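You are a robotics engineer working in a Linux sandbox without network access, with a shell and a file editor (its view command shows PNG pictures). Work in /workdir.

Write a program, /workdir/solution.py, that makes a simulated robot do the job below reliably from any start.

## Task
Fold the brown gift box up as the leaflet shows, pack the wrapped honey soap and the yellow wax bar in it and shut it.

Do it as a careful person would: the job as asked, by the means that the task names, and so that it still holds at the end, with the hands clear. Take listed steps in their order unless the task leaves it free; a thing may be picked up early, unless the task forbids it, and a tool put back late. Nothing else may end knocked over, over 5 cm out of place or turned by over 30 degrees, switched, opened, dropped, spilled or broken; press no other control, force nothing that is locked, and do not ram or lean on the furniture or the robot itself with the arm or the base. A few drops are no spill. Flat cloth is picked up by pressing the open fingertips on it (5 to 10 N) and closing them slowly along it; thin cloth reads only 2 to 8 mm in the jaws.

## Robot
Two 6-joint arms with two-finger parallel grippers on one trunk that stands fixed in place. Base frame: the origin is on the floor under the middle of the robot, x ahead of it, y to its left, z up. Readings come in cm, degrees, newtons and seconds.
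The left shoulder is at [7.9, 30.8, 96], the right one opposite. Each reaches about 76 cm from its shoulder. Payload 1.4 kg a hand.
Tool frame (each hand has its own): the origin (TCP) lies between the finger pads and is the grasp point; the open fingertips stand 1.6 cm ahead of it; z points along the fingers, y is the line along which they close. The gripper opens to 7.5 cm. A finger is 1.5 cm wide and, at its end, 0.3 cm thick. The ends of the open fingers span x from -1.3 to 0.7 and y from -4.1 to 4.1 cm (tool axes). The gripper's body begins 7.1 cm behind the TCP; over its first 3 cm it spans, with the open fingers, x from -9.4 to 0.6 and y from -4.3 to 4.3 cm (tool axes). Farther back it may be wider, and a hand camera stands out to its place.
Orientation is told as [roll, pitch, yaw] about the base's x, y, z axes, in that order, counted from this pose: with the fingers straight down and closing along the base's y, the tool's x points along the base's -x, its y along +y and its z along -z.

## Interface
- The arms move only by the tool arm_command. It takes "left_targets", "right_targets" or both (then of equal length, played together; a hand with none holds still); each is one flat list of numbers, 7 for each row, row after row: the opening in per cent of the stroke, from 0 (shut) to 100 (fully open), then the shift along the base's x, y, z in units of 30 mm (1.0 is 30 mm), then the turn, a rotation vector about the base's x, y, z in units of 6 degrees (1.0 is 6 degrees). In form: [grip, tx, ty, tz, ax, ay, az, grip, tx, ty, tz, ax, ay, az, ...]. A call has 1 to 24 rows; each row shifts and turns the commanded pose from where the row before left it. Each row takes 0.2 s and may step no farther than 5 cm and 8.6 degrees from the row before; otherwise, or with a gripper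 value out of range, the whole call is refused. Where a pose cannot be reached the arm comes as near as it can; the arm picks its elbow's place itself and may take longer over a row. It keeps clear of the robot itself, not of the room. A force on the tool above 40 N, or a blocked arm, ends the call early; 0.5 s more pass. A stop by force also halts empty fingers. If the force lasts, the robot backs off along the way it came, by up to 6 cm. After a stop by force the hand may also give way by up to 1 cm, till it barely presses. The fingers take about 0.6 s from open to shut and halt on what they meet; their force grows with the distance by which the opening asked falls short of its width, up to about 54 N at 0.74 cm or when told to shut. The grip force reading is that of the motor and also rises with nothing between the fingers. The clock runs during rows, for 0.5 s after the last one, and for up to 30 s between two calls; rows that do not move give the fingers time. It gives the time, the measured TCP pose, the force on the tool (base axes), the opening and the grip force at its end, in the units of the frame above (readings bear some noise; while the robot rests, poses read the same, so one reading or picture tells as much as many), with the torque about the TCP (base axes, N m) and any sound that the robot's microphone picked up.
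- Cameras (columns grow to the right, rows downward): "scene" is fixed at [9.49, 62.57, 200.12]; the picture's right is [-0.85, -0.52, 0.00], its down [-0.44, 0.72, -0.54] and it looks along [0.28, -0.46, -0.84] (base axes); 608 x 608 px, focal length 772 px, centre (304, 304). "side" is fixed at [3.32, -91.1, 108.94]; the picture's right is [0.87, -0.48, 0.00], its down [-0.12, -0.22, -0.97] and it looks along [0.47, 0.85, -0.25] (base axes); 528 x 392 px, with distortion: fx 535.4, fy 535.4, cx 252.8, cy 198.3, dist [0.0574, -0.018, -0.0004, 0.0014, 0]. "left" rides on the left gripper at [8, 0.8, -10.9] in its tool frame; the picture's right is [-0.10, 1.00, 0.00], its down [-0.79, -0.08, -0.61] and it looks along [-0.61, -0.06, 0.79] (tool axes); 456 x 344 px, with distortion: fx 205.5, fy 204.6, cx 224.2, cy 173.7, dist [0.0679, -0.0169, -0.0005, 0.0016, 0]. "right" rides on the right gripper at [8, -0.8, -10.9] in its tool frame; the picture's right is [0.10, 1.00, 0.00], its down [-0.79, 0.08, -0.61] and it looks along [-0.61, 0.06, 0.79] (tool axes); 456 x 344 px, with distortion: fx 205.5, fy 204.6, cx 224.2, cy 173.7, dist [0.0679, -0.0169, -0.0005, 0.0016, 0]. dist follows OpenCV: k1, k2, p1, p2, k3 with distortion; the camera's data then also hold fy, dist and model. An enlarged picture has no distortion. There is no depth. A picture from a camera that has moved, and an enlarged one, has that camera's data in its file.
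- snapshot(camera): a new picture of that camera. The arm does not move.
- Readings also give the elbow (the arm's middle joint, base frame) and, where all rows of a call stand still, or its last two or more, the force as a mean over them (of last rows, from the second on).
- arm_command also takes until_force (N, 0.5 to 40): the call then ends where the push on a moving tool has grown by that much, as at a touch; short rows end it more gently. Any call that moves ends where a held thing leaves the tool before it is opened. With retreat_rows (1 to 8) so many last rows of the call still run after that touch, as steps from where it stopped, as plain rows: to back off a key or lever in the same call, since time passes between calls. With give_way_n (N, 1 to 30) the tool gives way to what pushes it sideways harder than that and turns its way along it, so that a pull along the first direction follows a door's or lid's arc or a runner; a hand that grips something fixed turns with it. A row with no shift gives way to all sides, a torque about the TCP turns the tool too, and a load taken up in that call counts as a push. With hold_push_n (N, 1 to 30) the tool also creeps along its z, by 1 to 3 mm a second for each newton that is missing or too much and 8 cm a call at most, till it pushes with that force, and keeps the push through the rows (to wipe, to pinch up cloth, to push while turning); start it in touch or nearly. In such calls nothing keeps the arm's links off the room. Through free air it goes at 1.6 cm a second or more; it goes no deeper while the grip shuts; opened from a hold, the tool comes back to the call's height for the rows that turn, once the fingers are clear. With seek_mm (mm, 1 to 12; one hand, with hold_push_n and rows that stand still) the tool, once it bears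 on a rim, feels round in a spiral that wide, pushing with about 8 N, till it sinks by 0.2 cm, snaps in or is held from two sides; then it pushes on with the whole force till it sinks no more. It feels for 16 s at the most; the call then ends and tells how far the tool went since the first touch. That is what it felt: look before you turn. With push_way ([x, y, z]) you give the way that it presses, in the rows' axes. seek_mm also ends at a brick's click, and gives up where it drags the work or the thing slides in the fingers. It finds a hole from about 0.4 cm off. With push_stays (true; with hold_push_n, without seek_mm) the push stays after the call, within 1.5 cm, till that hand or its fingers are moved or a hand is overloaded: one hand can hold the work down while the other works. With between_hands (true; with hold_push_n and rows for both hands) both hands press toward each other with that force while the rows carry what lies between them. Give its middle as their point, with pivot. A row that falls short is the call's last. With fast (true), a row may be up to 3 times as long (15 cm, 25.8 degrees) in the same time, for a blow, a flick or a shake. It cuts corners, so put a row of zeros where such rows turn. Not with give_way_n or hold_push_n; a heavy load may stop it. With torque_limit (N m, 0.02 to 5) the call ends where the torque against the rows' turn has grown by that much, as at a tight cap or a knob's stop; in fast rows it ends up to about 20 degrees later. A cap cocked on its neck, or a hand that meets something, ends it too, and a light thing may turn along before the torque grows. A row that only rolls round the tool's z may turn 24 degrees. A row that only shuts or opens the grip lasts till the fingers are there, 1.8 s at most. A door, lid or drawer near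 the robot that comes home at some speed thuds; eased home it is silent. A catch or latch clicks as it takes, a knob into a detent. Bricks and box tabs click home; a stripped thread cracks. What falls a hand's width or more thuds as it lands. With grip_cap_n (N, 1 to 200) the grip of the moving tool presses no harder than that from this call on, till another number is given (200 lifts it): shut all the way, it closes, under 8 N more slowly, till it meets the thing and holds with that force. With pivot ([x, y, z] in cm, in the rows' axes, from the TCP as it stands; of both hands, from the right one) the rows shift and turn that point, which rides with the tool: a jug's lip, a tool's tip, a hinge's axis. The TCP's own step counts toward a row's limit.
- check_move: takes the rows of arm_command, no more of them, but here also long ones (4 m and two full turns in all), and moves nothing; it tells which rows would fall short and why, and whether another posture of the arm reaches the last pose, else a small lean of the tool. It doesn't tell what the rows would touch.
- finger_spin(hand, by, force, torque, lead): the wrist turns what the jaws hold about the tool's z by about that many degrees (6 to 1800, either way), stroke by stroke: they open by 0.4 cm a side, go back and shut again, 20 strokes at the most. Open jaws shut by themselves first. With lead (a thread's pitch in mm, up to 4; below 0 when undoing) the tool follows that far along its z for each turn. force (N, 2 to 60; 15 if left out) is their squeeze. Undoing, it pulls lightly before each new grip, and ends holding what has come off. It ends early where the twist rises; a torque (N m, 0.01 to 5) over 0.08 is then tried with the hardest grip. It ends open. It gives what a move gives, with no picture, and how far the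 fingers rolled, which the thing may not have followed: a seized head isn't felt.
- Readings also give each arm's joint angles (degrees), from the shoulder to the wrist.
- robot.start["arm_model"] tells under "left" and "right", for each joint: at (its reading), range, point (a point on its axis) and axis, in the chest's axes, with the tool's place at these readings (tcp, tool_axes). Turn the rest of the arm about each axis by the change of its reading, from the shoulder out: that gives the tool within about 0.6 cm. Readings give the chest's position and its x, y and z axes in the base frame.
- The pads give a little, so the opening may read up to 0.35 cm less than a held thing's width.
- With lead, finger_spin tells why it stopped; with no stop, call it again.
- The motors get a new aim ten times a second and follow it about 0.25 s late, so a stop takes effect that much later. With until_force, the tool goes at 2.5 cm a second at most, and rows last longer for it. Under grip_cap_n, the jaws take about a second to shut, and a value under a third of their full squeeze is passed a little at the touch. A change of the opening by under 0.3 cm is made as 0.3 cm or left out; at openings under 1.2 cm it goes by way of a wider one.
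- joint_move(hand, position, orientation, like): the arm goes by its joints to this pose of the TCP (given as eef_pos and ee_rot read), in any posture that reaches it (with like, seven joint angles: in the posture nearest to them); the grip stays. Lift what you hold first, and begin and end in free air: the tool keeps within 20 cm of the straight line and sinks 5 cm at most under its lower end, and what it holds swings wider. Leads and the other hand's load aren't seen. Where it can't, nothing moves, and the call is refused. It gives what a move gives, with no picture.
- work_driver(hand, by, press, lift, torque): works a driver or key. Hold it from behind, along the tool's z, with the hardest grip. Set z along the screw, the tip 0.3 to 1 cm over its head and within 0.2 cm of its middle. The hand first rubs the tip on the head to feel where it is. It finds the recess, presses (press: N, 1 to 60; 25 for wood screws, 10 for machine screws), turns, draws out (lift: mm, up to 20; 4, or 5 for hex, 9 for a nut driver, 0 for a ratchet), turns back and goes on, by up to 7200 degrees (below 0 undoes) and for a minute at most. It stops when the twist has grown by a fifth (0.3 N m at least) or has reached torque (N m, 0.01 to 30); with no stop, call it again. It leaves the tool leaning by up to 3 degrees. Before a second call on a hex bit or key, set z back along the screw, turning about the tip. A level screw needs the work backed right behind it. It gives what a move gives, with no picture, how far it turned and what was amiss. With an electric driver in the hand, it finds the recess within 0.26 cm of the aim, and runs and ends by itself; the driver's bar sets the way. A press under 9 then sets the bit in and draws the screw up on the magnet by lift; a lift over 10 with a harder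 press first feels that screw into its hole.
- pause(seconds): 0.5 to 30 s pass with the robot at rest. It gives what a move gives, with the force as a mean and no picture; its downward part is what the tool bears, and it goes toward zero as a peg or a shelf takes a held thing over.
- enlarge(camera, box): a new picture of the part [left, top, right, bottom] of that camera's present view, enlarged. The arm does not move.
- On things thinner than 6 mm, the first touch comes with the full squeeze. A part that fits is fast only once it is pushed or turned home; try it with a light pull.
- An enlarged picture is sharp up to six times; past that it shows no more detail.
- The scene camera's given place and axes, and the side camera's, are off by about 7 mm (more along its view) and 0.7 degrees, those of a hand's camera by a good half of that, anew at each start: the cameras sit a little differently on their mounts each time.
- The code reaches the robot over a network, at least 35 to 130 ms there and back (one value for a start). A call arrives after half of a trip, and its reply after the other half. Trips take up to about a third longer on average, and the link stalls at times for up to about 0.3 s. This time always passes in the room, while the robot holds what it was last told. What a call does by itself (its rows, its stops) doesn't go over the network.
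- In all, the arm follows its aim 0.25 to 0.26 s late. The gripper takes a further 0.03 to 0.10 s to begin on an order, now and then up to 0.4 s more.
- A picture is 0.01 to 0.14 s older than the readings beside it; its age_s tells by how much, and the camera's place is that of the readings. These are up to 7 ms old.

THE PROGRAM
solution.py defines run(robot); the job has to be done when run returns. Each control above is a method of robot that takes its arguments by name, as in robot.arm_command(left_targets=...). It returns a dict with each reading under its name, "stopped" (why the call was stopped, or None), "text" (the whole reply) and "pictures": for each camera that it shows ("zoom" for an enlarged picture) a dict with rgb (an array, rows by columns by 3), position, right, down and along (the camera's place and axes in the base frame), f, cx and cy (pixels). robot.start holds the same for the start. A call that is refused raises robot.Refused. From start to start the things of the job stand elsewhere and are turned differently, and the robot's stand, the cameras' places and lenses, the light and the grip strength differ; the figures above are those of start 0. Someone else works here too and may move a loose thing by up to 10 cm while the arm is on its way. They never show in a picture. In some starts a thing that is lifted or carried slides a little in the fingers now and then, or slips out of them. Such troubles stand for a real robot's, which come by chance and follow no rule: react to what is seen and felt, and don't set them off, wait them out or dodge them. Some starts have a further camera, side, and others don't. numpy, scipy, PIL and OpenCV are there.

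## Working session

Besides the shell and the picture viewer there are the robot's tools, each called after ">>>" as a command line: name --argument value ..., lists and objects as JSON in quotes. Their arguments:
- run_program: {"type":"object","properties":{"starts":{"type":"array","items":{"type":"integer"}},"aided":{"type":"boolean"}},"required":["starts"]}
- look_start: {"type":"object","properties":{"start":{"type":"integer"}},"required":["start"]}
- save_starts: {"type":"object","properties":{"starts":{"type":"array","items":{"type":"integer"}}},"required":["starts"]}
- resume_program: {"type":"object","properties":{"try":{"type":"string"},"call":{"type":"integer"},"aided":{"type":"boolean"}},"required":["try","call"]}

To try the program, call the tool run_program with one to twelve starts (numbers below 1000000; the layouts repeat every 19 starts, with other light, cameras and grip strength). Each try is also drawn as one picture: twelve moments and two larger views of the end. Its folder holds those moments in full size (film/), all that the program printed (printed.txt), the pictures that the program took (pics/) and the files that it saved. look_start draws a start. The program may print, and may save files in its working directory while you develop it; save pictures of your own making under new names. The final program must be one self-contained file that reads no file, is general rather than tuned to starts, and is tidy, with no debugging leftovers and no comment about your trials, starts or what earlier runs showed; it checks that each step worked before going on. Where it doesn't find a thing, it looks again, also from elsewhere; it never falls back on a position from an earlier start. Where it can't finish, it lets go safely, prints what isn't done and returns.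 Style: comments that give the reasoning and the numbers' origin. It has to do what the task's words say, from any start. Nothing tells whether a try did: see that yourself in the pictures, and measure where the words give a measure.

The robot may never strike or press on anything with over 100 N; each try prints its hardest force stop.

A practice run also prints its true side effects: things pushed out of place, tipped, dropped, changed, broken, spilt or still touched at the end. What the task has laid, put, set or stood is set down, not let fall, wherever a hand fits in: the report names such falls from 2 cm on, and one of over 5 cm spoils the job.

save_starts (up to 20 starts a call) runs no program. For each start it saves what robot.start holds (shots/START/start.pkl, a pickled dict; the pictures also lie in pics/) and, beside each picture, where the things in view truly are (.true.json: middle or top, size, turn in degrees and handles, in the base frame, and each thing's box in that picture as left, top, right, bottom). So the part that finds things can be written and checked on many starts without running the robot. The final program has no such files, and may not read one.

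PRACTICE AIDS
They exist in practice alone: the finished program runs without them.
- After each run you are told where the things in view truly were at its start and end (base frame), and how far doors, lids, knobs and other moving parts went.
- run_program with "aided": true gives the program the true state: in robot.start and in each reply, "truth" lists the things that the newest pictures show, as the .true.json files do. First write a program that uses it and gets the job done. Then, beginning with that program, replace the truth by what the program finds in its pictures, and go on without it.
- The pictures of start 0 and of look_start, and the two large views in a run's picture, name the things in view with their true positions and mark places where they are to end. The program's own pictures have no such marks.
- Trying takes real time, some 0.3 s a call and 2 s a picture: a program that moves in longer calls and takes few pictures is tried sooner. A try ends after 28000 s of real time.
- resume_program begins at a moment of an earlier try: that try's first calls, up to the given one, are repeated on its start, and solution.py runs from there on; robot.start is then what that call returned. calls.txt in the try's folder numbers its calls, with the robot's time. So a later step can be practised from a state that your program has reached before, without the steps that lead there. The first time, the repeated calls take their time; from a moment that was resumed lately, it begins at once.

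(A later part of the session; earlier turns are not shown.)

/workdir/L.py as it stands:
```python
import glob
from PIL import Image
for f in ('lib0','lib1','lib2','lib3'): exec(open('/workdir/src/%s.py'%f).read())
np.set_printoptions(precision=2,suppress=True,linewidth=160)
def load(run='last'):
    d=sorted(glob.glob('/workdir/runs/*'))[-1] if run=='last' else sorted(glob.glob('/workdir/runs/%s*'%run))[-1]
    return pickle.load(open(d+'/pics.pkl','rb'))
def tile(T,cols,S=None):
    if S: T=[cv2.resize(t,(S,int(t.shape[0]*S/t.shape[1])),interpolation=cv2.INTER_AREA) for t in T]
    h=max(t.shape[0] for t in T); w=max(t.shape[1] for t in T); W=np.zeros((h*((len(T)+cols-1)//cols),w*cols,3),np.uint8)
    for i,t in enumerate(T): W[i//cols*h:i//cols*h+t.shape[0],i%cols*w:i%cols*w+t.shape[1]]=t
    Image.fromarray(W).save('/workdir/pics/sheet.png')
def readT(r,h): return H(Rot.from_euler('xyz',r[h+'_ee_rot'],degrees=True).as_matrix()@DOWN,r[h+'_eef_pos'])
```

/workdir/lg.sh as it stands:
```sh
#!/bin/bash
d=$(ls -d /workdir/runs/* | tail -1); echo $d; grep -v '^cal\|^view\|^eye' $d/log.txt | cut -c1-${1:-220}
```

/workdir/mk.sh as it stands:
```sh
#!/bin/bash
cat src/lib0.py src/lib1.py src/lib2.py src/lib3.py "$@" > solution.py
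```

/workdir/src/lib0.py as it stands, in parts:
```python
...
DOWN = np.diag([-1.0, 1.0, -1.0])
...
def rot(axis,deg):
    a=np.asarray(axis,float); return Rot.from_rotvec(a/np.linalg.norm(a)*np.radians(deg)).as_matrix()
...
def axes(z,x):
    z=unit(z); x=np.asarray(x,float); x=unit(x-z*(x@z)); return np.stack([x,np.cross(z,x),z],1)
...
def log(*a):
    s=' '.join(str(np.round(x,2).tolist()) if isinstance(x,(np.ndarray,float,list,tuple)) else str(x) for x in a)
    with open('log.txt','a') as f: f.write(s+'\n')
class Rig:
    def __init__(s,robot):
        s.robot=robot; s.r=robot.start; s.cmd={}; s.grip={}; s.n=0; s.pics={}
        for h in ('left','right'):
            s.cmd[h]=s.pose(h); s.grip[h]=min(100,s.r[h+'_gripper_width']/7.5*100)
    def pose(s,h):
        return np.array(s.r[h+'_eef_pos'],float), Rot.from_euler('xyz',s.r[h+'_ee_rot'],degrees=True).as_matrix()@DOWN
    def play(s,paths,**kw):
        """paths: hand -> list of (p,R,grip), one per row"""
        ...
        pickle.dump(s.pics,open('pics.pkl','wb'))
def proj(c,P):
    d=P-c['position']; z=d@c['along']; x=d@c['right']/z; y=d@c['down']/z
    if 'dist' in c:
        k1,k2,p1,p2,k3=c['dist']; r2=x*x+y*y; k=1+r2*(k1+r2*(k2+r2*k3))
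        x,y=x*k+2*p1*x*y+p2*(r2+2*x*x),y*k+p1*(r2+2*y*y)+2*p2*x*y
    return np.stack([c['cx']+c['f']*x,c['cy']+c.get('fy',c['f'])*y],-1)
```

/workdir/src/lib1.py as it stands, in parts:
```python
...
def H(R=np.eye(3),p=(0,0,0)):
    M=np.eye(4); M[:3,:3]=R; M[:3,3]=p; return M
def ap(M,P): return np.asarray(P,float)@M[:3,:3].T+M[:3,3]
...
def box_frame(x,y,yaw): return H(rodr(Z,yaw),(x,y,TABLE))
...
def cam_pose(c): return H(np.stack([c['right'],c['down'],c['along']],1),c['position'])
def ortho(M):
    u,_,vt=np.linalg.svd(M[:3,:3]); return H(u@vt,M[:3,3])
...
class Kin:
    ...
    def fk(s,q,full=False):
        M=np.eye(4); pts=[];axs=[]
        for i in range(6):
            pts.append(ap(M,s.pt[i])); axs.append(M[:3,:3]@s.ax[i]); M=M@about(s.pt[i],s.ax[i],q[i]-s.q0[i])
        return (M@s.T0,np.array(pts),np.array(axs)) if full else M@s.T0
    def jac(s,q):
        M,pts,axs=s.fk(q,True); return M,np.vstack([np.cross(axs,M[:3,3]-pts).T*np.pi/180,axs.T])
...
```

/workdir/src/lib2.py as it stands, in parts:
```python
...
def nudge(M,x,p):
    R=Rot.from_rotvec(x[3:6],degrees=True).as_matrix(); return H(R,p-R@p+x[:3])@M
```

View /workdir/pics/leaf4.png

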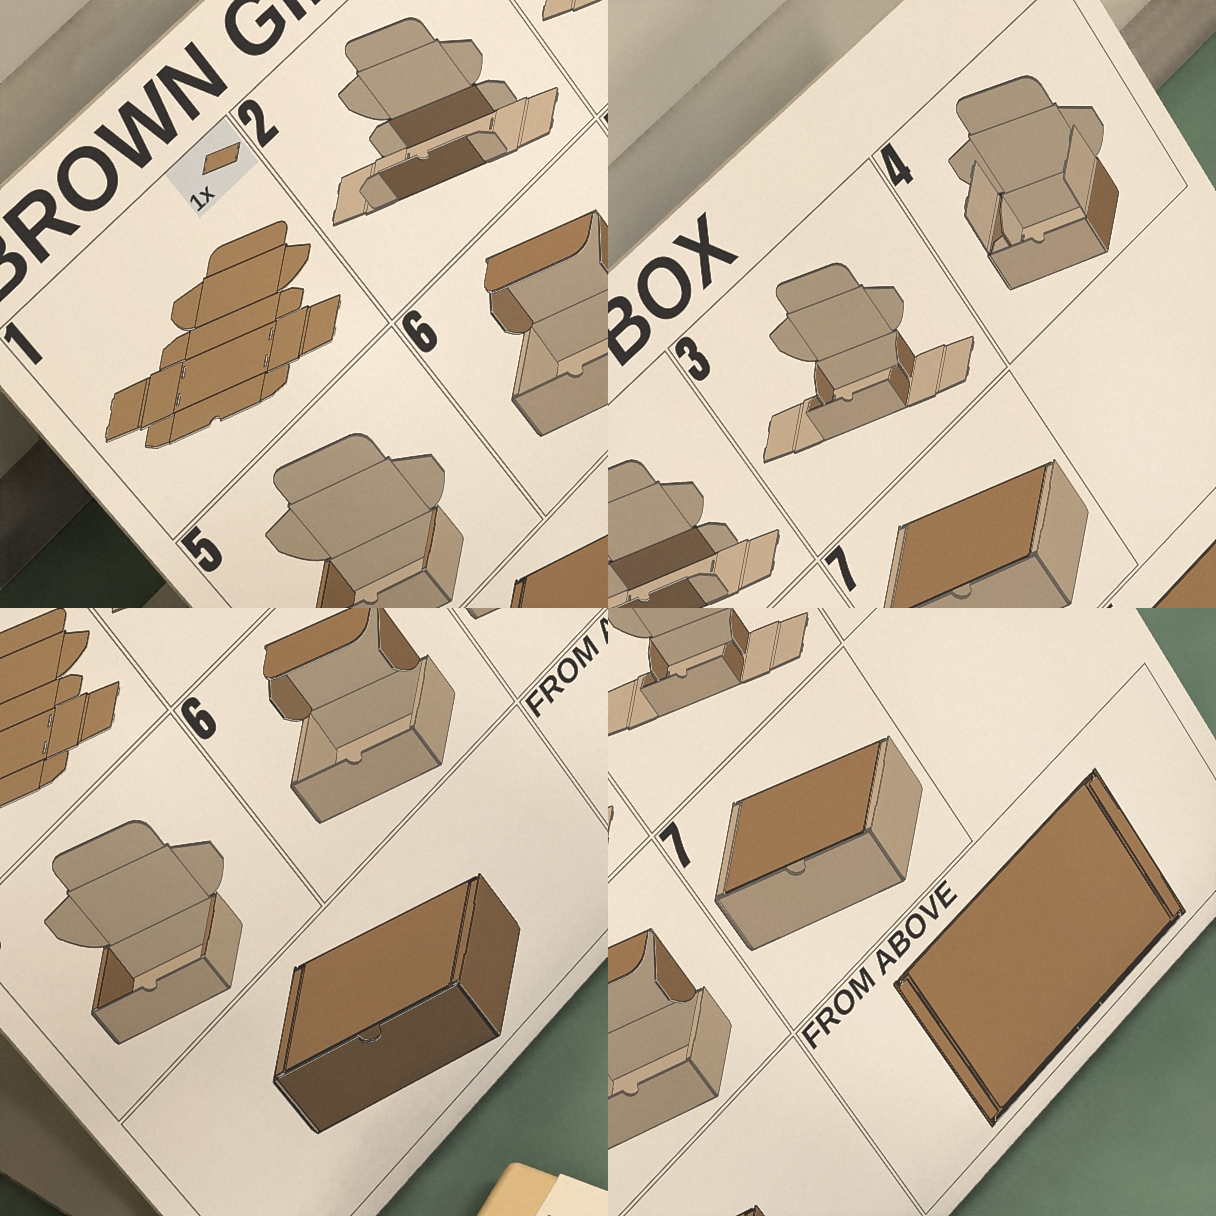

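View /workdir/pics/grip.png

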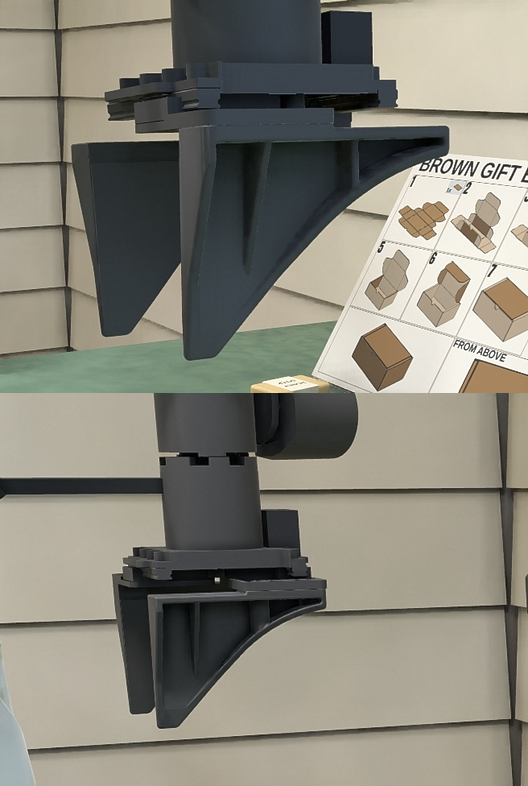

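View /workdir/pics/top.png

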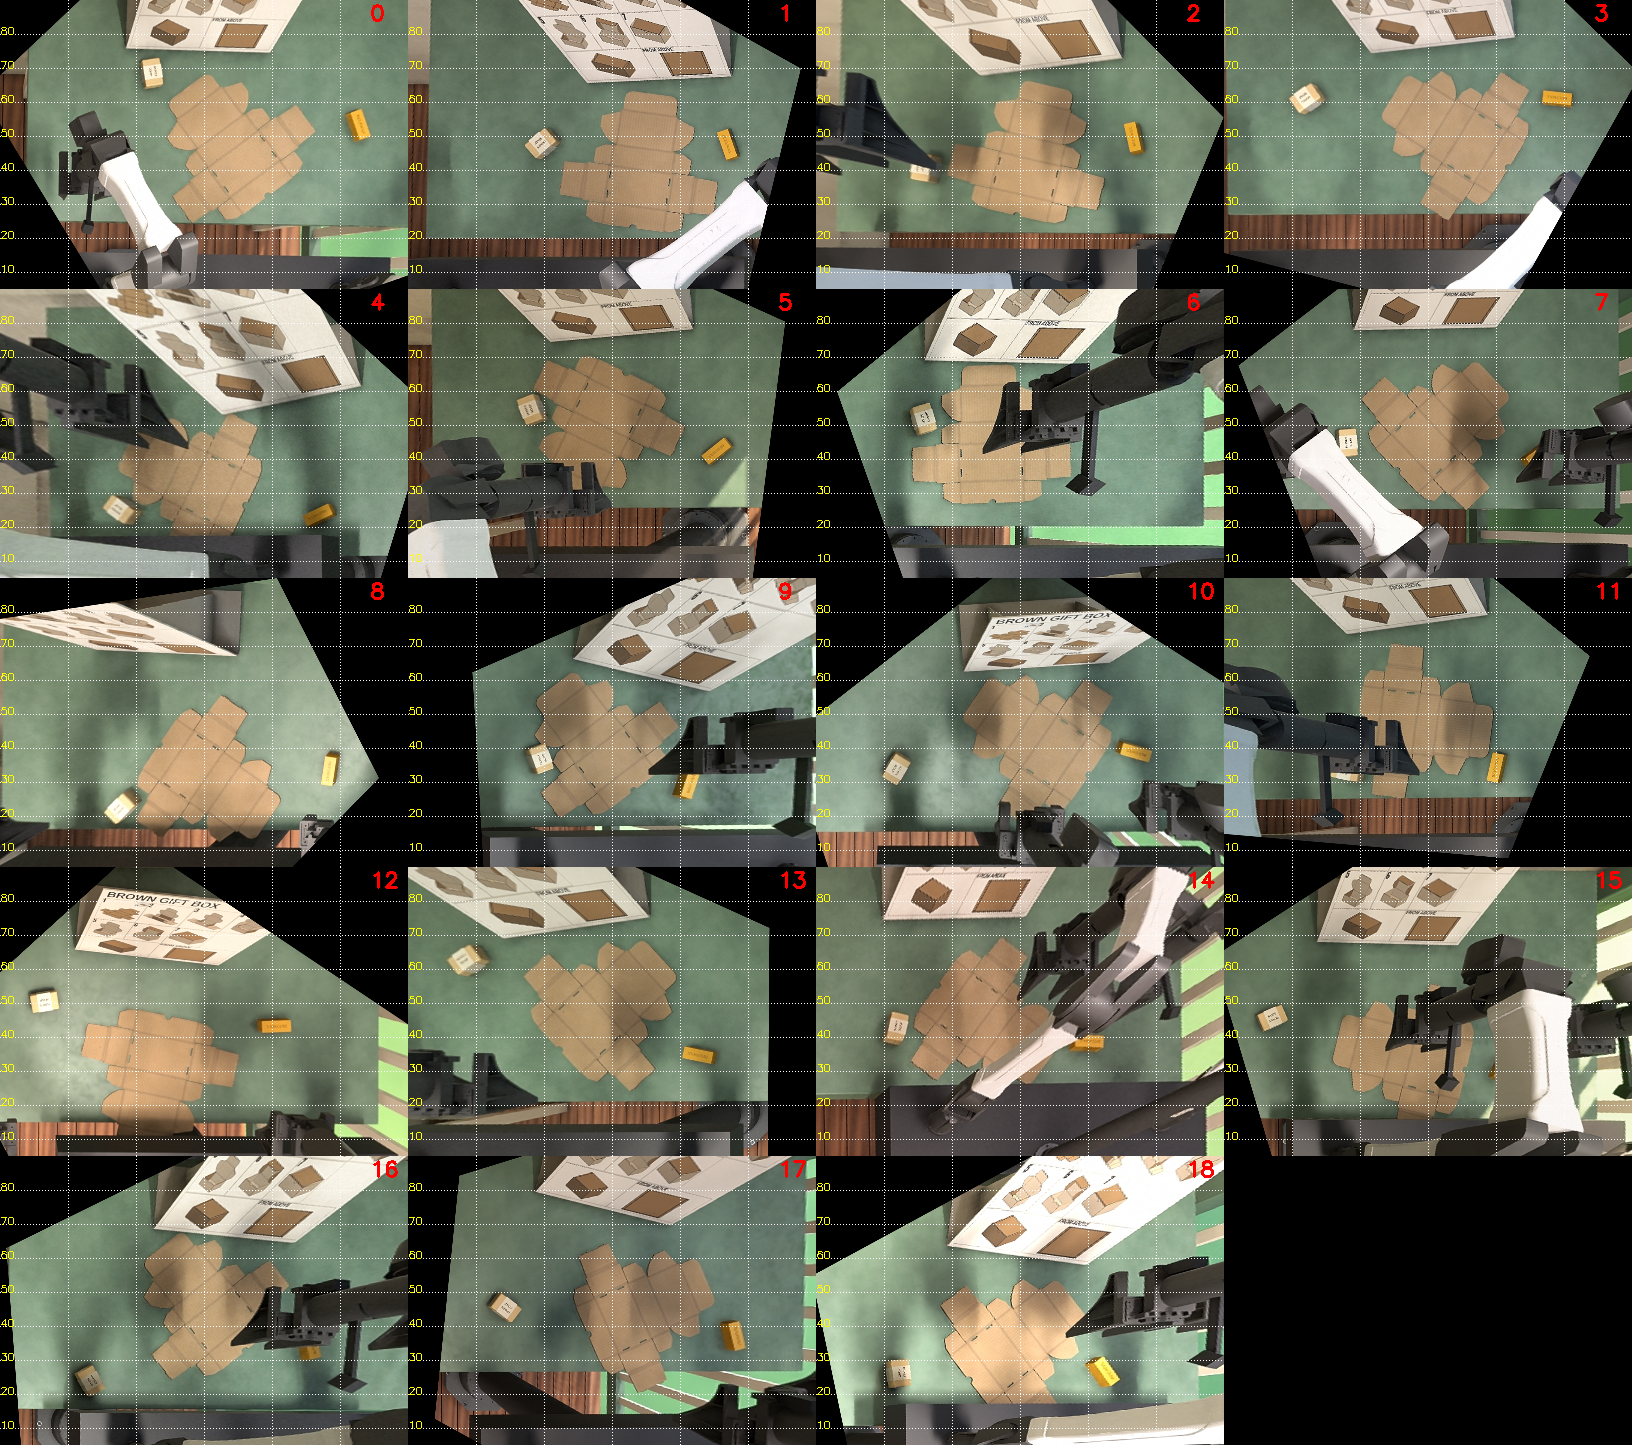

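```bash
cd /workdir && mkdir -p old && cp -r src exp old/ && cat > src/lib3.py <<'EOF'
from collections import namedtuple
def inv(M): return H(M[:3,:3].T,-M[:3,:3].T@M[:3,3])
def rv(R): return Rot.from_matrix(R).as_rotvec(degrees=True)
def diff(A,B): return np.r_[A[:3,3]-B[:3,3],rv(A[:3,:3]@B[:3,:3].T)]
def blend(A,B,t): return H(Rot.from_rotvec(rv(B[:3,:3]@A[:3,:3].T)*t,degrees=True).as_matrix()@A[:3,:3],A[:3,3]+(B[:3,3]-A[:3,3])*t)
TIP=np.array([0.05,0,1.6]); O3=np.zeros(3)
def at(p,R,local=TIP): return H(R,np.asarray(p,float)-R@np.asarray(local,float))
def shifted(M,d): return H(M[:3,:3],M[:3,3]+d)
To=namedtuple('To','pose gap force at',defaults=(None,)*4)
class Unreachable(Exception): pass
class Arm(Kin):
    SIG=np.r_[[1.5,1.5,1.5,2,2.5,2.5],[.6,.6,.6,.8,1.2,.5],[.4,.4,.4,.7,.7,2.],[.01,.1,.15,.5,.7,.01]]
    K=np.array([80,80,80,10,10,10.]); DRAG=np.zeros(6)
    def __init__(s,start,h):
        Kin.__init__(s,start,h); s.h=h; s.side=1 if h=='left' else -1; s.par=np.zeros(24)
        s.eye=inv(s.read(start))@ortho(cam_pose(start['pictures'][h])); s.eye0=s.eye.copy()
        s.gap=min(7.5,start[h+'_gripper_width']); s.sync(start)
    def read(s,r): return H(Rot.from_euler('xyz',r[s.h+'_ee_rot'],degrees=True).as_matrix()@DOWN,r[s.h+'_eef_pos'])
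    def joints(s,r): return np.array(r[s.h+'_joint angles'])[[0,1,3,4,5,6]]
    def sync(s,r):
        s.cmd=s.read(r); s.q=s.joints(r); s.goal=s.where(r); s.bias=np.zeros(6); s.force=O3; s.at=TIP; s.way=np.zeros(6)
    def load(s,q):
        M,pts,axs=s.fk(q,True); c=np.array([(pts[1]+pts[2])/2,(pts[2]+pts[3])/2,pts[4],pts[5],ap(M,[-4.4,0,-9])]); m=np.array([1.4,1,.45,.4,.7])
        return np.array([np.cross(m[max(j-1,0):]@(c[max(j-1,0):]-pts[j]),-Z)@axs[j] for j in range(6)])*.098
    def true(s,q,par=None,tau=None):
        p=s.par if par is None else par; tau=s.load(q) if tau is None else tau
        return nudge(s.fk(q+p[:6]+p[18:]*tau),p[6:12],np.array([35,0,80.]))@nudge(np.eye(4),p[12:18],np.zeros(3))
    def where(s,r,par=None):
        q=s.joints(r); return s.true(q,par)@inv(s.fk(q))@s.read(r)
    def solve(s,M,q):
        q=np.array(q,float)
        for _ in range(40):
            e=diff(M,s.true(q))
            if np.abs(e).max()<0.02: return q,True
            J=s.jac(q)[1]; d=np.linalg.solve(J.T@J+1e-4*np.eye(6),J.T@e); q=np.clip(q+d*min(1,15/np.abs(d).max()),s.lim[:,0],s.lim[:,1])
        return q,False
    def wind(s,q,force,point):
        M,pts,axs=s.fk(q,True); return np.degrees(np.cross(axs,ap(M,point)-pts)@force/100/s.K)
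class Bot:
    def __init__(s,robot):
        s.robot=robot; s.r=robot.start; s.pics={}; s.data=[]
        s.L=Arm(s.r,'left'); s.R=Arm(s.r,'right'); s.n=0; s.cams={k:{a:b for a,b in v.items()} for k,v in s.r['pictures'].items()}; s.B=None; s.ang={}
    def mark(s,name):
        d={k:v for k,v in s.__dict__.items() if k not in ('robot','pics','data')}
        for k in 'LR': d[k]=dict(d[k].__dict__)
        pickle.dump(d,open('state_%s.pkl'%name,'wb')); log('MARK',name,'call',s.n)
    def call(s,name,**kw):
        r=getattr(s.robot,name)(**kw); s.n+=1
        if 'left_eef_pos' in r:
            s.r=r; extra=[l for l in r['text'].split('\n') if not l.startswith(('t:','left_','right_','chest','left joints','right joints','stops so far'))]
            if extra: log('  >>',s.n,' | '.join(extra))
        return r
    def plan(s,a,wps,step,deg):
        rows=[]; M0,g0,F0,C0,q,way,P=a.goal,a.gap,a.force,a.cmd,a.q,a.way,a.at
        for w in wps:
            w=w if isinstance(w,To) else To(w)
            M1=M0 if w.pose is None else w.pose; g1=g0 if w.gap is None else w.gap; F1=F0 if w.force is None else np.array(w.force,float); P=P if w.at is None else np.array(w.at,float)
            d=diff(M1,M0); n=max(1,int(np.ceil(max(np.linalg.norm(d[:3])/step,np.linalg.norm(d[3:])/deg,np.linalg.norm(F1-F0)/3)-1e-6)))
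            for i in range(1,n+1):
                M=blend(M0,M1,i/n); F=F0+(F1-F0)*i/n; g=g0+(g1-g0)*i/n
                q1,ok=a.solve(M,q)
                if not ok: log('UNREACH',a.h,M[:3,3],q1); raise Unreachable()
                way=np.clip(way+(q1-q)/.3,-1,1); q=q1
                C=a.fk(np.clip(q+a.bias+a.wind(q,F,P)+way*a.DRAG,a.lim[:,0],a.lim[:,1])); d=diff(C,C0); k=int(max(np.linalg.norm(d[:3])/4.8,np.linalg.norm(d[3:])/8.4))+1
                rows+=[(blend(C0,C,(j+1)/k),M,g,q,F,P,way) for j in range(k)]; C0=C
            M0,g0,F0=M1,g1,F1
        return rows
    def move(s,*jobs,step=3.0,deg=7.5,**opt):
        """move(arm,[poses],arm2,[poses])"""
        P={a:s.plan(a,w,step,deg) for a,w in zip(jobs[::2],jobs[1::2])}; n=max(map(len,P.values()))
        for k in range(0,n,24):
            args={}
            for a,path in P.items():
                rows=[]
                for row in (path+[path[-1]]*(n-len(path)))[k:k+24]:
                    d=diff(row[0],a.cmd); a.cmd,a.goal,a.gap,a.q,a.force,a.at,a.way=row; rows+=[float(np.clip(a.gap/.075,0,100)),*map(float,d[:3]/3),*map(float,d[3:]/6)]
                args[a.h+'_targets']=rows
            r=s.call('arm_command',**args,**opt)
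            for a in P: s.data.append(dict(h=a.h,n=s.n,C=a.cmd,M=a.read(r),q=a.joints(r),qg=a.q,J=a.jac(a.q)[1],F=r[a.h+'_contact_force'],T=r[a.h+'_torque'],ff=a.force,way=a.way,tau=a.load(a.q),bias=a.bias,lag=s.lag(a)))
            if r['stopped']:
                for a in P: a.sync(r)
                return False
        return True
    def lag(s,a):
        M=a.where(s.r); return np.r_[ap(a.goal,a.at)-ap(M,a.at),diff(a.goal,M)[3:]]
    def trim(s,*arms,n=2,tol=0.06):
        for _ in range(n):
            jobs=[]
            for a in arms:
                if np.linalg.norm(s.lag(a)[:3])>tol: a.bias=a.bias+np.linalg.solve(a.jac(a.q)[1],diff(a.goal,a.where(s.r))); jobs+=[a,[To()]]
            if jobs: s.move(*jobs)
    def snap(s,name,cam,box=None):
        r=s.call('snapshot',camera=cam) if box is None else s.call('enlarge',camera=cam,box=[int(b) for b in box])
        p=dict(list(r['pictures'].values())[0]); p['truth']=r.get('truth'); p['read']={k:v for k,v in s.r.items() if k.startswith(('left_','right_'))}
        if cam in('left','right'): a=s.L if cam=='left' else s.R; p['M']=a.where(s.r)@a.eye
        p['B']=s.B; p['cam']=cam; p['hands']={a.h:(a.where(s.r),s.r[a.h+'_gripper_width']) for a in (s.L,s.R)}
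        if name: s.pics[name]=dict(p)
        return p
    def zoom(s,name,cam,P,half):
        c=s.cams[cam]; q=proj(c,np.array(P,float)); r=half*c['f']/np.linalg.norm(np.array(P)-c['position'])
        Hh,W=c['rgb'].shape[:2]; r=min(r,Hh/2); q=np.clip(q,r,[W-r,Hh-r])
        return s.snap(name,cam,[q[0]-r,q[1]-r,q[0]+r,q[1]+r])
    def peek(s,name,loc=(0,0,5),half=20,cams=('scene','side')):
        for c in cams:
            if c in s.cams: p=s.zoom(name+'_'+c[:2],c,ap(s.B,loc),half); note(s,p)
        log('PEEK',name,s.n,state(s))
    def save(s): pickle.dump(s.pics,open('pics.pkl','wb')); pickle.dump(s.data,open('data.pkl','wb'))
def restore(robot,path):
    b=Bot.__new__(Bot); b.robot=robot; b.pics={}; b.data=[]; b.__dict__.update(pickle.load(open('/workdir/runs/'+path,'rb')))
    for k in 'LR':
        a=Arm.__new__(Arm); a.__dict__.update(getattr(b,k)); setattr(b,k,a)
        if not hasattr(a,'gap'): a.gap=a.grip*.075; a.bias=np.zeros(6); a.force=O3; a.at=TIP; a.way=np.zeros(6)
    return b
NAMES={'front wall':'front','back wall':'back','lid':'lid','tuck flap':'tuck'}
for _s,_k in (('left','L'),('right','R')): NAMES.update({_s+' front ear':'fear'+_k,_s+' back ear':'bear'+_k,_s+' outer wall':'outer'+_k,_s+' wall top':'top'+_k,_s+' inner wall':'inner'+_k,_s+' lid wing':'wing'+_k})
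def note(b,c):
    b.fresh=set(getattr(b,'fresh',()))
    for t in c['truth'] or []:
        if t['name']=='brown gift box': b.tb=t; b.fresh.add('box')
        elif t['name'][15:] in NAMES and 'now' in t: b.ang[NAMES[t['name'][15:]]]=t['now']; b.fresh.add(NAMES[t['name'][15:]])
r1=lambda x:' '.join('%.1f'%k for k in x)
def state(b):
    s=' '.join('%s=%.0f'%(k,v) for k,v in sorted(b.ang.items()) if k in b.fresh and abs(v)>.7 and abs(v-getattr(b,'told',{}).get(k,0))>.7)
    b.told={**getattr(b,'told',{}),**{k:v for k,v in b.ang.items() if k in b.fresh}}
    if 'box' in b.fresh: s+=' | box '+r1([*ap(inv(b.B),b.tb['centre'])[:2],(b.tb['yaw']-np.degrees(np.arctan2(b.B[1,0],b.B[0,0]))+180)%360-180])+(' tilt %s'%b.tb['tilt'] if b.tb['tilt'] else '')
    b.fresh=set(); return s
def tell(b,name,a):
    M=a.where(b.r); Rb=b.B[:3,:3].T; lag=b.lag(a)
    return '%s %s%d tip %s lag %s (%.0f) F %s w %.2f'%(name,a.h[0],b.n,r1(ap(inv(b.B),ap(M,a.at))),r1(Rb@lag[:3]),np.linalg.norm(lag[3:]),' '.join('%.0f'%k for k in Rb@b.r[a.h+'_contact_force']),b.r[a.h+'_gripper_width'])
def cam(b,name,a,box=None,also=None):
    c=b.snap(name,a.h,box); note(b,c); log(tell(b,name,a),'|',state(b),*(['| other lag',r1(b.B[:3,:3].T@b.lag(also)[:3])] if also else []))
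def pol(c,a,r): return c[0]+r*np.cos(np.radians(a)),c[1]+r*np.sin(np.radians(a))
EOF
sed -n '/^def tip_pixels/,/^U,V,W/p' old/src/lib3.py >> src/lib3.py
python3 - <<'EOF'
import re
s=open('/workdir/src/lib0.py').read()
a=s.index('class Rig'); b=s.index('def proj(')
open('/workdir/src/lib0.py','w').write(s[:a]+s[b:])
EOF
cat > exp/ops.py <<'EOF'
def sense(b,camera='scene'):
    c=b.snap(None,camera); note(b,c); log('sense',state(b)); b.B=box_frame(*b.tb['centre'][:2],b.tb['yaw'])
class Crease:
    """working frame at a crease: e outward, w up, t along the crease (away from the robot)"""
    def __init__(s,B,origin,out):
        s.o=ap(B,[*origin,0]); s.e=B[:3,:3]@[*out,0]; t=np.cross(Z,s.e); s.t=t*np.sign(t[0]); s.y=np.sign(np.cross(-Z,-s.t)@s.e)
    def pad(s,gap): return np.array([0.05,s.y*gap/2,1.6])
    def pose(s,e,w,lean,t=0,gap=0,back=0,swing=0):
        """gap>0: the outer finger's pad tip is at (e,w); gap<0: the inner finger's"""
        k=np.radians(lean); R=rot(Z,swing*np.sign(np.cross(s.e,-s.t)[2]))@axes(-np.sin(k)*s.e-np.cos(k)*Z,-s.t)@rot(Y,-back)
        return at(s.o+e*s.e+w*Z+t*s.t,R,s.pad(gap))
    def arc(s,a,r,lean,**k): return s.pose(*pol((0,T/2),a,r),lean,**k)
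    def normal(s,a): return -np.sin(np.radians(a))*s.e+np.cos(np.radians(a))*Z
EOF
cat > exp/e15.py <<'EOF'
def run(robot):
    b=restore(robot,'027_start15/state_cal.pkl'); L,R=b.L,b.R; rng=np.random.default_rng(1)
    try:
        k=Crease(b.B,(0,5.4),(0,1))
        for i in range(30):
            b.move(L,[k.pose(rng.uniform(-6,14),rng.uniform(5,10),rng.uniform(-10,45),rng.uniform(-2,5),swing=rng.uniform(-15,15))],step=rng.choice([1,3]))
        for lean in (0,30,60):
            P=lambda w,e=-5,t=2:k.pose(e,w,lean,t)
            b.move(L,[To(P(8),0),P(1.2)],step=2.5); log(tell(b,'air',L)); b.move(L,[P(.2)],step=.4); log(tell(b,'touch',L))
            for F in ((0,0,-8),(0,0,-16),(0,0,-22),(0,0,-16),(0,0,-8),(0,0,0)):
                b.move(L,[To(force=F)]); log(tell(b,str(F),L))
            b.move(L,[P(5)])
    finally: b.save()
EOF
./mk.sh exp/ops.py exp/e15.py
```

```text
(no output)
```

>>> resume_program --try "027_start15" --call 39 --aided true

```text
start 15: the program ran to its end; ended at 145 s after 57 calls; force stops 0; side effects: none; picture: runs/029_start15/film.png
truly, at the start (base frame, cm): brown gift box middle [33.4, -0.6, 74.1], turned -14.0 degrees; wrapped honey soap middle [45.7, 46.3, 75.0], turned 114.0 degrees; brown gift box inside top [33.5, -0.2, 74.3], turned -14.0 degrees; yellow wax bar middle [31.9, -22.1, 74.8], turned -24.0 degrees; brown gift box front wall middle [31.4, -8.9, 74.1], turned to 0.0 degrees (shut 90.0, open 0.0); brown gift box right front ear middle [42.5, -11.4, 74.1], turned to -0.0 degrees (shut 90.0, open 0.0); brown gift box left front ear middle [20.3, -6.1, 74.1], turned to -0.0 degrees (shut 90.0, open 0.0); brown gift box tuck flap middle [39.2, 23.7, 74.1], turned to -0.0 degrees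 (shut 90.0, open 0.0); brown gift box left lid wing middle [27.1, 18.3, 74.1], turned to 0.0 degrees (shut 90.0, open 0.0); brown gift box lid middle [37.3, 15.9, 74.1], turned to -0.0 degrees (shut 90.0, open 0.0); brown gift box right outer wall middle [45.5, -3.5, 74.1], turned to -0.0 degrees (shut 90.0, open 0.0); brown gift box left outer wall middle [21.2, 2.3, 74.1], turned to -0.0 degrees (shut 90.0, open 0.0); brown gift box back wall middle [35.4, 7.7, 74.1], turned to -0.0 degrees (shut 90.0, open 0.0); brown gift box left back ear middle [24.3, 10.2, 74.1], turned to 0.0 degrees (shut 90.0, open 0.0); brown gift box right wall top middle [48.9, -4.3, 74.1], turned to 0.0 degrees (shut 90.0, open 0.0); brown gift box right lid wing middle [47.6, 13.4, 74.1], turned to 0.0 degrees (shut 90.0, open 0.0)
truly, at the end (base frame, cm): brown gift box middle [33.4, -0.6, 74.1], turned -14.0 degrees; wrapped honey soap middle [45.7, 46.3, 75.0], turned 114.0 degrees; brown gift box inside top [33.4, -0.2, 74.3], turned -14.0 degrees; yellow wax bar middle [31.9, -22.1, 74.8], turned -24.0 degrees; brown gift box back wall middle [35.4, 7.7, 74.2], turned to 0.0 degrees (shut 90.0, open 0.0); brown gift box front wall middle [31.4, -8.9, 74.2], turned to 0.0 degrees (shut 90.0, open 0.0); brown gift box right outer wall middle [45.5, -3.6, 74.2], turned to 0.0 degrees (shut 90.0, open 0.0); brown gift box right back ear middle [46.4, 4.9, 74.2], turned to 0.0 degrees (shut 90.0, open 0.0); brown gift box right front ear middle [42.4, -11.5, 74.2], turned to 0.0 degrees (shut 90.0, open 0.0); brown gift box right wall top middle [48.9, -4.4, 74.2], turned to -0.0 degrees (shut 90.0, open 0.0); brown gift box left outer wall middle [21.2, 2.3, 74.2], turned to 0.0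 degrees (shut 90.0, open 0.0); brown gift box left back ear middle [24.3, 10.2, 74.2], turned to 0.0 degrees (shut 90.0, open 0.0); brown gift box lid middle [37.3, 15.8, 74.2], turned to -0.0 degrees (shut 90.0, open 0.0); brown gift box left front ear middle [20.3, -6.1, 74.2], turned to 0.0 degrees (shut 90.0, open 0.0); brown gift box right lid wing middle [47.6, 13.4, 74.2], turned to 0.0 degrees (shut 90.0, open 0.0); brown gift box right inner wall middle [52.2, -5.2, 74.2], turned to -0.0 degrees (shut 90.0, open 0.0)
truly, parts that move: brown gift box front wall turns from 90 (shut) to 0 (open) degrees: 0 at the start, 0 to 0 on the way, 0 at the end; brown gift box right front ear turns from 90 (shut) to 0 (open) degrees: -0 at the start, -0 to -0 on the way, 0 at the end; brown gift box left front ear turns from 90 (shut) to 0 (open) degrees: -0 at the start, -0 to -0 on the way, 0 at the end; brown gift box tuck flap turns from 90 (shut) to 0 (open) degrees: -0 at the start, -0 to -0 on the way, -0 at the end; brown gift box left lid wing turns from 90 (shut) to 0 (open) degrees: 0 at the start, 0 to 0 on the way, 0 at the end; brown gift box lid turns from 90 (shut) to 0 (open) degrees: -0 at the start, -0 to -0 on the way, -0 at the end; brown gift box right outer wall turns from 90 (shut) to 0 (open) degrees: -0 at the start, -0 to -0 on the way, 0 at the end; brown gift box left outer wall turns from 90 (shut) to 0 (open) degrees: -0 at the start, -0 to -0 on the way, 0 at the end
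```

```bash
cd /workdir && ./lg.sh; cat > a4.py <<'EOF'
from L import *
D=pickle.load(open(sorted(glob.glob('runs/*'))[-1]+'/data.pkl','rb'))
dq=np.array([np.linalg.solve(d['J'],diff(d['C'],d['M'])) for d in D]); way=np.array([d['way'] for d in D]); tau=np.array([d['tau'] for d in D])
tq=np.array([d['J'][:3].T@(-np.array(d['F']))*180/np.pi/100+d['J'][3:].T@(-np.array(d['T'])) for d in D])
free=np.arange(len(D))<30
for j in range(6):
    A=np.c_[way[:,j],np.ones(len(D))][free]; c=np.linalg.lstsq(A,dq[free,j],rcond=None)[0]
    k=np.polyfit(np.radians(dq[:,j]),tq[:,j],1)
    print(j,'drag,off',c,'res',np.std(dq[free,j]-A@c).round(2),'K',k,np.std(tq[:,j]-np.polyval(k,np.radians(dq[:,j]))).round(2),'range',dq[:,j].min().round(1),dq[:,j].max().round(1))
print(np.array([d['lag'] for d in D])[free].std(0))
for j in (1,2,3): print(np.c_[way[free,j],dq[free,j],tau[free,j]].T)
EOF
python3 a4.py
```

```text
/workdir/runs/029_start15
air l70 tip 1.9 0.2 1.5 lag 0.1 0.2 -0.3 (0) F -2 1 2 w 0.00
touch l71 tip 1.9 0.2 0.4 lag 0.1 0.2 -0.2 (0) F 0 0 2 w 0.00
(0, 0, -8) l72 tip 1.9 0.2 0.2 lag 0.1 0.2 -0.0 (0) F -0 -1 10 w 0.00
(0, 0, -16) l73 tip 1.9 0.3 0.1 lag 0.1 0.1 0.1 (0) F -4 3 17 w 0.00
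(0, 0, -22) l74 tip 1.8 0.2 0.0 lag 0.2 0.2 0.2 (0) F -1 1 22 w 0.00
(0, 0, -16) l75 tip 1.9 0.2 0.1 lag 0.1 0.2 0.1 (0) F 0 -0 15 w 0.00
(0, 0, -8) l76 tip 2.0 0.2 0.2 lag 0.0 0.2 -0.0 (0) F 0 0 9 w 0.00
(0, 0, 0) l77 tip 1.9 0.3 0.4 lag 0.1 0.1 -0.2 (0) F -3 1 -0 w 0.00
air l79 tip 1.9 0.5 1.3 lag 0.1 -0.1 -0.1 (0) F -1 0 2 w 0.00
touch l80 tip 1.9 0.5 0.4 lag 0.1 -0.1 -0.2 (0) F -1 0 2 w 0.00
(0, 0, -8) l81 tip 1.9 0.6 0.3 lag 0.1 -0.2 -0.1 (1) F 4 -1 8 w 0.00
(0, 0, -16) l82 tip 1.9 0.7 0.1 lag 0.1 -0.3 0.1 (1) F 3 -0 16 w 0.00
(0, 0, -22) l83 tip 1.6 0.7 -0.1 lag 0.4 -0.3 0.3 (1) F 2 -1 21 w 0.00
(0, 0, -16) l84 tip 1.8 0.7 0.1 lag 0.2 -0.3 0.1 (0) F -0 0 15 w 0.00
(0, 0, -8) l85 tip 1.8 0.5 0.2 lag 0.2 -0.1 -0.0 (0) F 1 -0 7 w 0.00
(0, 0, 0) l86 tip 1.9 0.5 0.4 lag 0.1 -0.1 -0.2 (1) F -7 2 4 w 0.00
air l88 tip 1.7 0.2 1.3 lag 0.3 0.2 -0.1 (1) F 1 1 1 w 0.00
touch l89 tip 1.9 0.3 0.5 lag 0.1 0.1 -0.3 (0) F -1 -1 1 w 0.00
(0, 0, -8) l90 tip 1.9 0.4 0.2 lag 0.1 0.0 0.0 (1) F 2 1 7 w 0.00
(0, 0, -16) l91 tip 1.8 0.5 -0.0 lag 0.2 -0.1 0.2 (1) F 0 -1 16 w 0.00
(0, 0, -22) l92 tip 1.8 0.5 -0.2 lag 0.2 -0.1 0.4 (1) F 1 -1 21 w 0.00
(0, 0, -16) l93 tip 1.8 0.4 0.0 lag 0.2 -0.0 0.2 (1) F -2 -1 15 w 0.00
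(0, 0, -8) l94 tip 1.8 0.3 0.2 lag 0.2 0.1 0.0 (1) F 1 0 8 w 0.00
(0, 0, 0) l95 tip 2.0 0.3 0.5 lag -0.0 0.1 -0.3 (1) F -6 -1 5 w 0.00
0 drag,off [ 0.07 -0.04] res 0.16 K [-6.66 -0.08] 0.54 range -1.2 0.3
1 drag,off [ 0.35 -0.28] res 0.26 K [94.09  0.14] 0.88 range -1.1 5.0
2 drag,off [ 0.11 -0.07] res 0.4 K [66.01 -0.37] 1.31 range -0.8 4.8
3 drag,off [ 0.14 -0.05] res 0.29 K [ 5.07 -0.24] 0.99 range -4.8 8.3
4 drag,off [0.24 0.07] res 0.14 K [10.12 -0.01] 0.21 range -0.4 18.1
5 drag,off [0.08 0.37] res 0.22 K [ 5.65 -0.03] 0.11 range -10.3 0.8
[0.12 0.13 0.2  0.32 0.35 0.18]
[[ 1.   -1.    1.    1.   -0.31 -1.    1.    1.   -1.    0.4   1.    1.    1.   -1.    1.    1.   -1.    1.   -1.    1.   -1.   -1.   -1.    1.    1.    1.
  -1.    1.    1.   -1.  ]
 [-0.09 -0.99 -0.01  0.47 -0.27 -0.44 -0.26 -0.32 -0.73 -0.36  0.04  0.14  0.01 -0.92  0.34 -0.05 -0.55 -0.26 -0.57  0.37  0.06 -0.61 -0.52  0.2   0.2   0.55
  -1.09 -0.03 -0.04 -0.49]
 [11.04  8.36  9.39 10.84  9.96  9.31  8.8  10.65 10.36 10.45 10.72 11.23 11.35  8.44 10.51 11.66  9.35 11.13 10.21 11.47 11.    9.6   9.49 10.19 10.08  9.95
   9.17  9.72 10.89 10.06]]
[[-1.    1.   -1.   -1.    1.   -1.   -1.   -1.   -1.   -1.    1.   -1.   -1.    1.   -1.   -1.    1.   -1.    1.   -1.    1.    1.   -1.   -1.   -1.   -1.
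   1.   -1.   -1.    1.  ]
 [-0.12  0.13 -0.35 -0.71 -0.17 -0.35  0.17  0.38  0.14  0.29  0.67 -0.28 -0.03  0.08 -0.7  -0.1   0.1   0.55 -0.39 -0.28 -0.84  0.29 -0.05 -0.48 -0.61 -0.57
   0.84 -0.43 -0.08 -0.29]
 [ 5.13  4.49  4.44  4.94  4.73  5.07  4.16  4.93  4.79  5.02  5.1   5.16  5.    4.44  4.49  5.14  4.58  5.    4.97  5.13  4.96  4.76  4.84  4.9   4.65  4.83
   4.77  5.14  5.09  5.06]]
[[ 1.   -1.    0.09  1.   -1.    1.    1.    1.    1.    1.   -1.    1.    1.   -1.    1.    1.   -1.    1.   -1.    1.   -1.   -1.    1.   -0.95  1.    1.
  -1.    1.    1.   -1.  ]
 [ 0.08 -0.24 -0.13  0.52 -0.36  0.    0.09 -0.43  0.24 -0.42 -0.51  0.09  0.03 -0.09  0.15 -0.02 -0.13 -0.18  0.06  0.14  0.41 -0.67 -0.22  0.03  0.54  0.5
  -0.62  0.51  0.07  0.06]
 [ 0.17  0.28  0.25  0.22  0.28  0.44  0.06  0.4   0.1   0.19  0.5   0.41  0.24  0.22 -0.16  0.13  0.33  0.14  0.26  0.2   0.26  0.4   0.19  0.3   0.07  0.16
   0.64  0.41  0.2   0.36]]
```

```bash
cd /workdir && sed -i 's/DRAG=np.zeros(6)/DRAG=np.array([.06,.25,.12,.12,.2,.08])/' src/lib3.py
cat >> exp/ops.py <<'EOF'
def prelift(b,a,c,length,t=0,tilt=24,press=20,squeeze=12):
    e=length+.3-7.5; P=lambda w,lean,gap=7.5:c.pose(e,w,lean,t,-gap)
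    b.move(a,[To(P(7,2),7.5,at=c.pad(-7.5)),P(1,2)],step=2.5); b.trim(a,n=1)
    b.move(a,[P(T,2),To(force=-press*Z)],step=.4); log(tell(b,'down',a))
    b.move(a,[To(gap=0)]*5,grip_cap_n=squeeze); w=b.r[a.h+'_gripper_width']; log(tell(b,'shut',a))
    for k in (tilt/2,tilt):
        b.move(a,[To(P(T,-k,w+.2),at=c.pad(-w))],deg=2); cam(b,'pre%d'%k,a)
    b.move(a,[To(force=-4*Z),To(gap=7.5,force=O3),To(),To()],grip_cap_n=200); b.move(a,[P(1,-tilt),P(6,-tilt)],step=2); cam(b,'set',a)
def hold(b,a,P,press=18):
    b.move(a,[To(P(8),0,at=TIP),P(1.2)],step=2.5); b.move(a,[P(T+.1),To(force=-press*Z)],step=.4)
EOF
cat > exp/e16.py <<'EOF'
def run(robot):
    b=restore(robot,'027_start15/state_cal.pkl'); K,F=b.L,b.R
    try:
        prelift(b,F,Crease(b.B,(0,-5.4),(0,-1)),6.3,2.6,tilt=28); b.move(F,[at((30,-25,88),DOWN)]); sense(b)
        prelift(b,K,Crease(b.B,(0,22.16),(0,1)),5.78,0,tilt=28); sense(b)
        b.mark('pre')
    finally: b.save()
EOF
./mk.sh exp/ops.py exp/e16.py
```

```text
(no output)
```

>>> resume_program --try "027_start15" --call 39 --aided true

```text
start 15: the program ran to its end; ended at 98 s after 25 calls; force stops 0; side effects: none; picture: runs/030_start15/film.png
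truly, at the start (base frame, cm): brown gift box middle [33.4, -0.6, 74.1], turned -14.0 degrees; wrapped honey soap middle [45.7, 46.3, 75.0], turned 114.0 degrees; brown gift box inside top [33.5, -0.2, 74.3], turned -14.0 degrees; yellow wax bar middle [31.9, -22.1, 74.8], turned -24.0 degrees; brown gift box front wall middle [31.4, -8.9, 74.1], turned to 0.0 degrees (shut 90.0, open 0.0); brown gift box right front ear middle [42.5, -11.4, 74.1], turned to -0.0 degrees (shut 90.0, open 0.0); brown gift box left front ear middle [20.3, -6.1, 74.1], turned to -0.0 degrees (shut 90.0, open 0.0); brown gift box tuck flap middle [39.2, 23.7, 74.1], turned to -0.0 degrees (shut 90.0, open 0.0); brown gift box left lid wing middle [27.1, 18.3, 74.1], turned to 0.0 degrees (shut 90.0, open 0.0); brown gift box lid middle [37.3, 15.9, 74.1], turned to -0.0 degrees (shut 90.0, open 0.0); brown gift box right outer wall middle [45.5, -3.5, 74.1], turned to -0.0 degrees (shut 90.0, open 0.0); brown gift box left outer wall middle [21.2, 2.3, 74.1], turned to -0.0 degrees (shut 90.0, open 0.0); brown gift box back wall middle [35.4, 7.7, 74.1], turned to -0.0 degrees (shut 90.0, open 0.0); brown gift box left back ear middle [24.3, 10.2, 74.1], turned to 0.0 degrees (shut 90.0, open 0.0); brown gift box right wall top middle [48.9, -4.3, 74.1], turned to 0.0 degrees (shut 90.0, open 0.0); brown gift box right lid wing middle [47.6, 13.4, 74.1], turned to 0.0 degrees (shut 90.0, open 0.0)
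truly, at the end (base frame, cm): brown gift box middle [33.4, -1.2, 74.2], turned -14.0 degrees; wrapped honey soap middle [45.7, 46.3, 75.0], turned 114.0 degrees; brown gift box inside top [33.5, -0.9, 74.3], turned -14.0 degrees; yellow wax bar middle [31.9, -22.1, 74.8], turned -24.0 degrees; brown gift box tuck flap middle [39.3, 23.0, 74.5], turned to 6.7 degrees (shut 90.0, open 0.0); brown gift box lid middle [37.4, 15.2, 74.1], turned to 0.0 degrees (shut 90.0, open 0.0); brown gift box right lid wing middle [47.6, 12.7, 74.2], turned to 0.3 degrees (shut 90.0, open 0.0); brown gift box left lid wing middle [27.2, 17.7, 74.2], turned to 0.3 degrees (shut 90.0, open 0.0); brown gift box back wall middle [35.4, 7.1, 74.2], turned to -0.1 degrees (shut 90.0, open 0.0); brown gift box right back ear middle [46.4, 4.2, 74.2], turned to 0.1 degrees (shut 90.0, open 0.0); brown gift box left back ear middle [24.3, 9.7, 74.2], turned to 0.0 degrees (shut 90.0, open 0.0); brown gift box front wall middle [31.3, -9.5, 74.4], turned to 3.9 degrees (shut 90.0, open 0.0); brown gift box right front ear middle [42.4, -12.1, 74.4], turned to 0.0 degrees (shut 90.0, open 0.0); brown gift box left front ear middle [20.3, -6.7, 74.4], turned to 0.0 degrees (shut 90.0, open 0.0); brown gift box right outer wall middle [45.5, -4.2, 74.2], turned to 0.0 degrees (shut 90.0, open 0.0); brown gift box left outer wall middle [21.2, 1.8, 74.2], turned to 0.0 degrees (shut 90.0, open 0.0)
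truly, parts that move: brown gift box front wall turns from 90 (shut) to 0 (open) degrees: 0 at the start, 0 to 17.5 on the way, 3.9 at the end; brown gift box right front ear turns from 90 (shut) to 0 (open) degrees: -0 at the start, -0 to -0 on the way, 0 at the end; brown gift box left front ear turns from 90 (shut) to 0 (open) degrees: -0 at the start, -0 to -0 on the way, 0 at the end; brown gift box tuck flap turns from 90 (shut) to 0 (open) degrees: -0 at the start, -0 to 17.8 on the way, 6.7 at the end; brown gift box left lid wing turns from 90 (shut) to 0 (open) degrees: 0 at the start, 0 to 0.3 on the way, 0.3 at the end; brown gift box lid turns from 90 (shut) to 0 (open) degrees: -0 at the start, -0 to 0.1 on the way, 0 at the end; brown gift box right outer wall turns from 90 (shut) to 0 (open) degrees: -0 at the start, -0 to 0.1 on the way, 0 at the end; brown gift box left outer wall turns from 90 (shut) to 0 (open) degrees: -0 at the start, -0 to 0.1 on the way, 0 at the end
```

```bash
cd /workdir && ./lg.sh
```

```text
/workdir/runs/030_start15
down r42 tip 2.3 -5.0 -0.3 lag 0.3 0.5 0.6 (1) F -1 -1 18 w 7.49
shut r43 tip 2.3 -4.7 -0.3 lag 0.3 0.2 0.6 (1) F 1 2 18 w 6.63
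pre14 r45 tip 2.4 -4.7 -0.3 lag 0.2 0.1 0.6 (1) F -4 -5 18 w 6.57 | front=18 | box -0.1 -0.1 0.0
pre28 r47 tip 2.8 -4.2 -0.9 lag -0.2 -0.4 1.3 (1) F -4 -3 16 w 3.96 | front=4 | box 0.0 -0.1 0.0
set r50 tip 2.8 -5.3 5.9 lag -0.2 0.4 0.3 (1) F -3 -3 -1 w 7.49 |  | box 0.1 -0.7 0.0
sense  | box 0.1 -0.7 0.0
down l55 tip -0.1 20.8 0.1 lag 0.1 -0.1 0.2 (1) F -2 -1 20 w 7.49
shut l56 tip -0.1 20.8 0.1 lag 0.1 -0.1 0.2 (1) F -1 -1 20 w 7.19
pre14 l58 tip -0.1 20.8 0.1 lag 0.1 0.1 0.2 (1) F 1 1 19 w 6.70 | tuck=18 | box -0.0 0.1 0.0
pre28 l60 tip -0.0 20.2 -0.4 lag 0.0 0.6 0.7 (1) F 2 -1 17 w 4.62 | tuck=7 | box 0.1 0.1 0.0
set l63 tip 0.4 21.2 5.9 lag -0.4 -0.3 0.2 (1) F -4 1 -2 w 7.49 |  | box 0.1 0.1 0.0
sense  | box 0.1 0.1 0.0
MARK pre call 64
```

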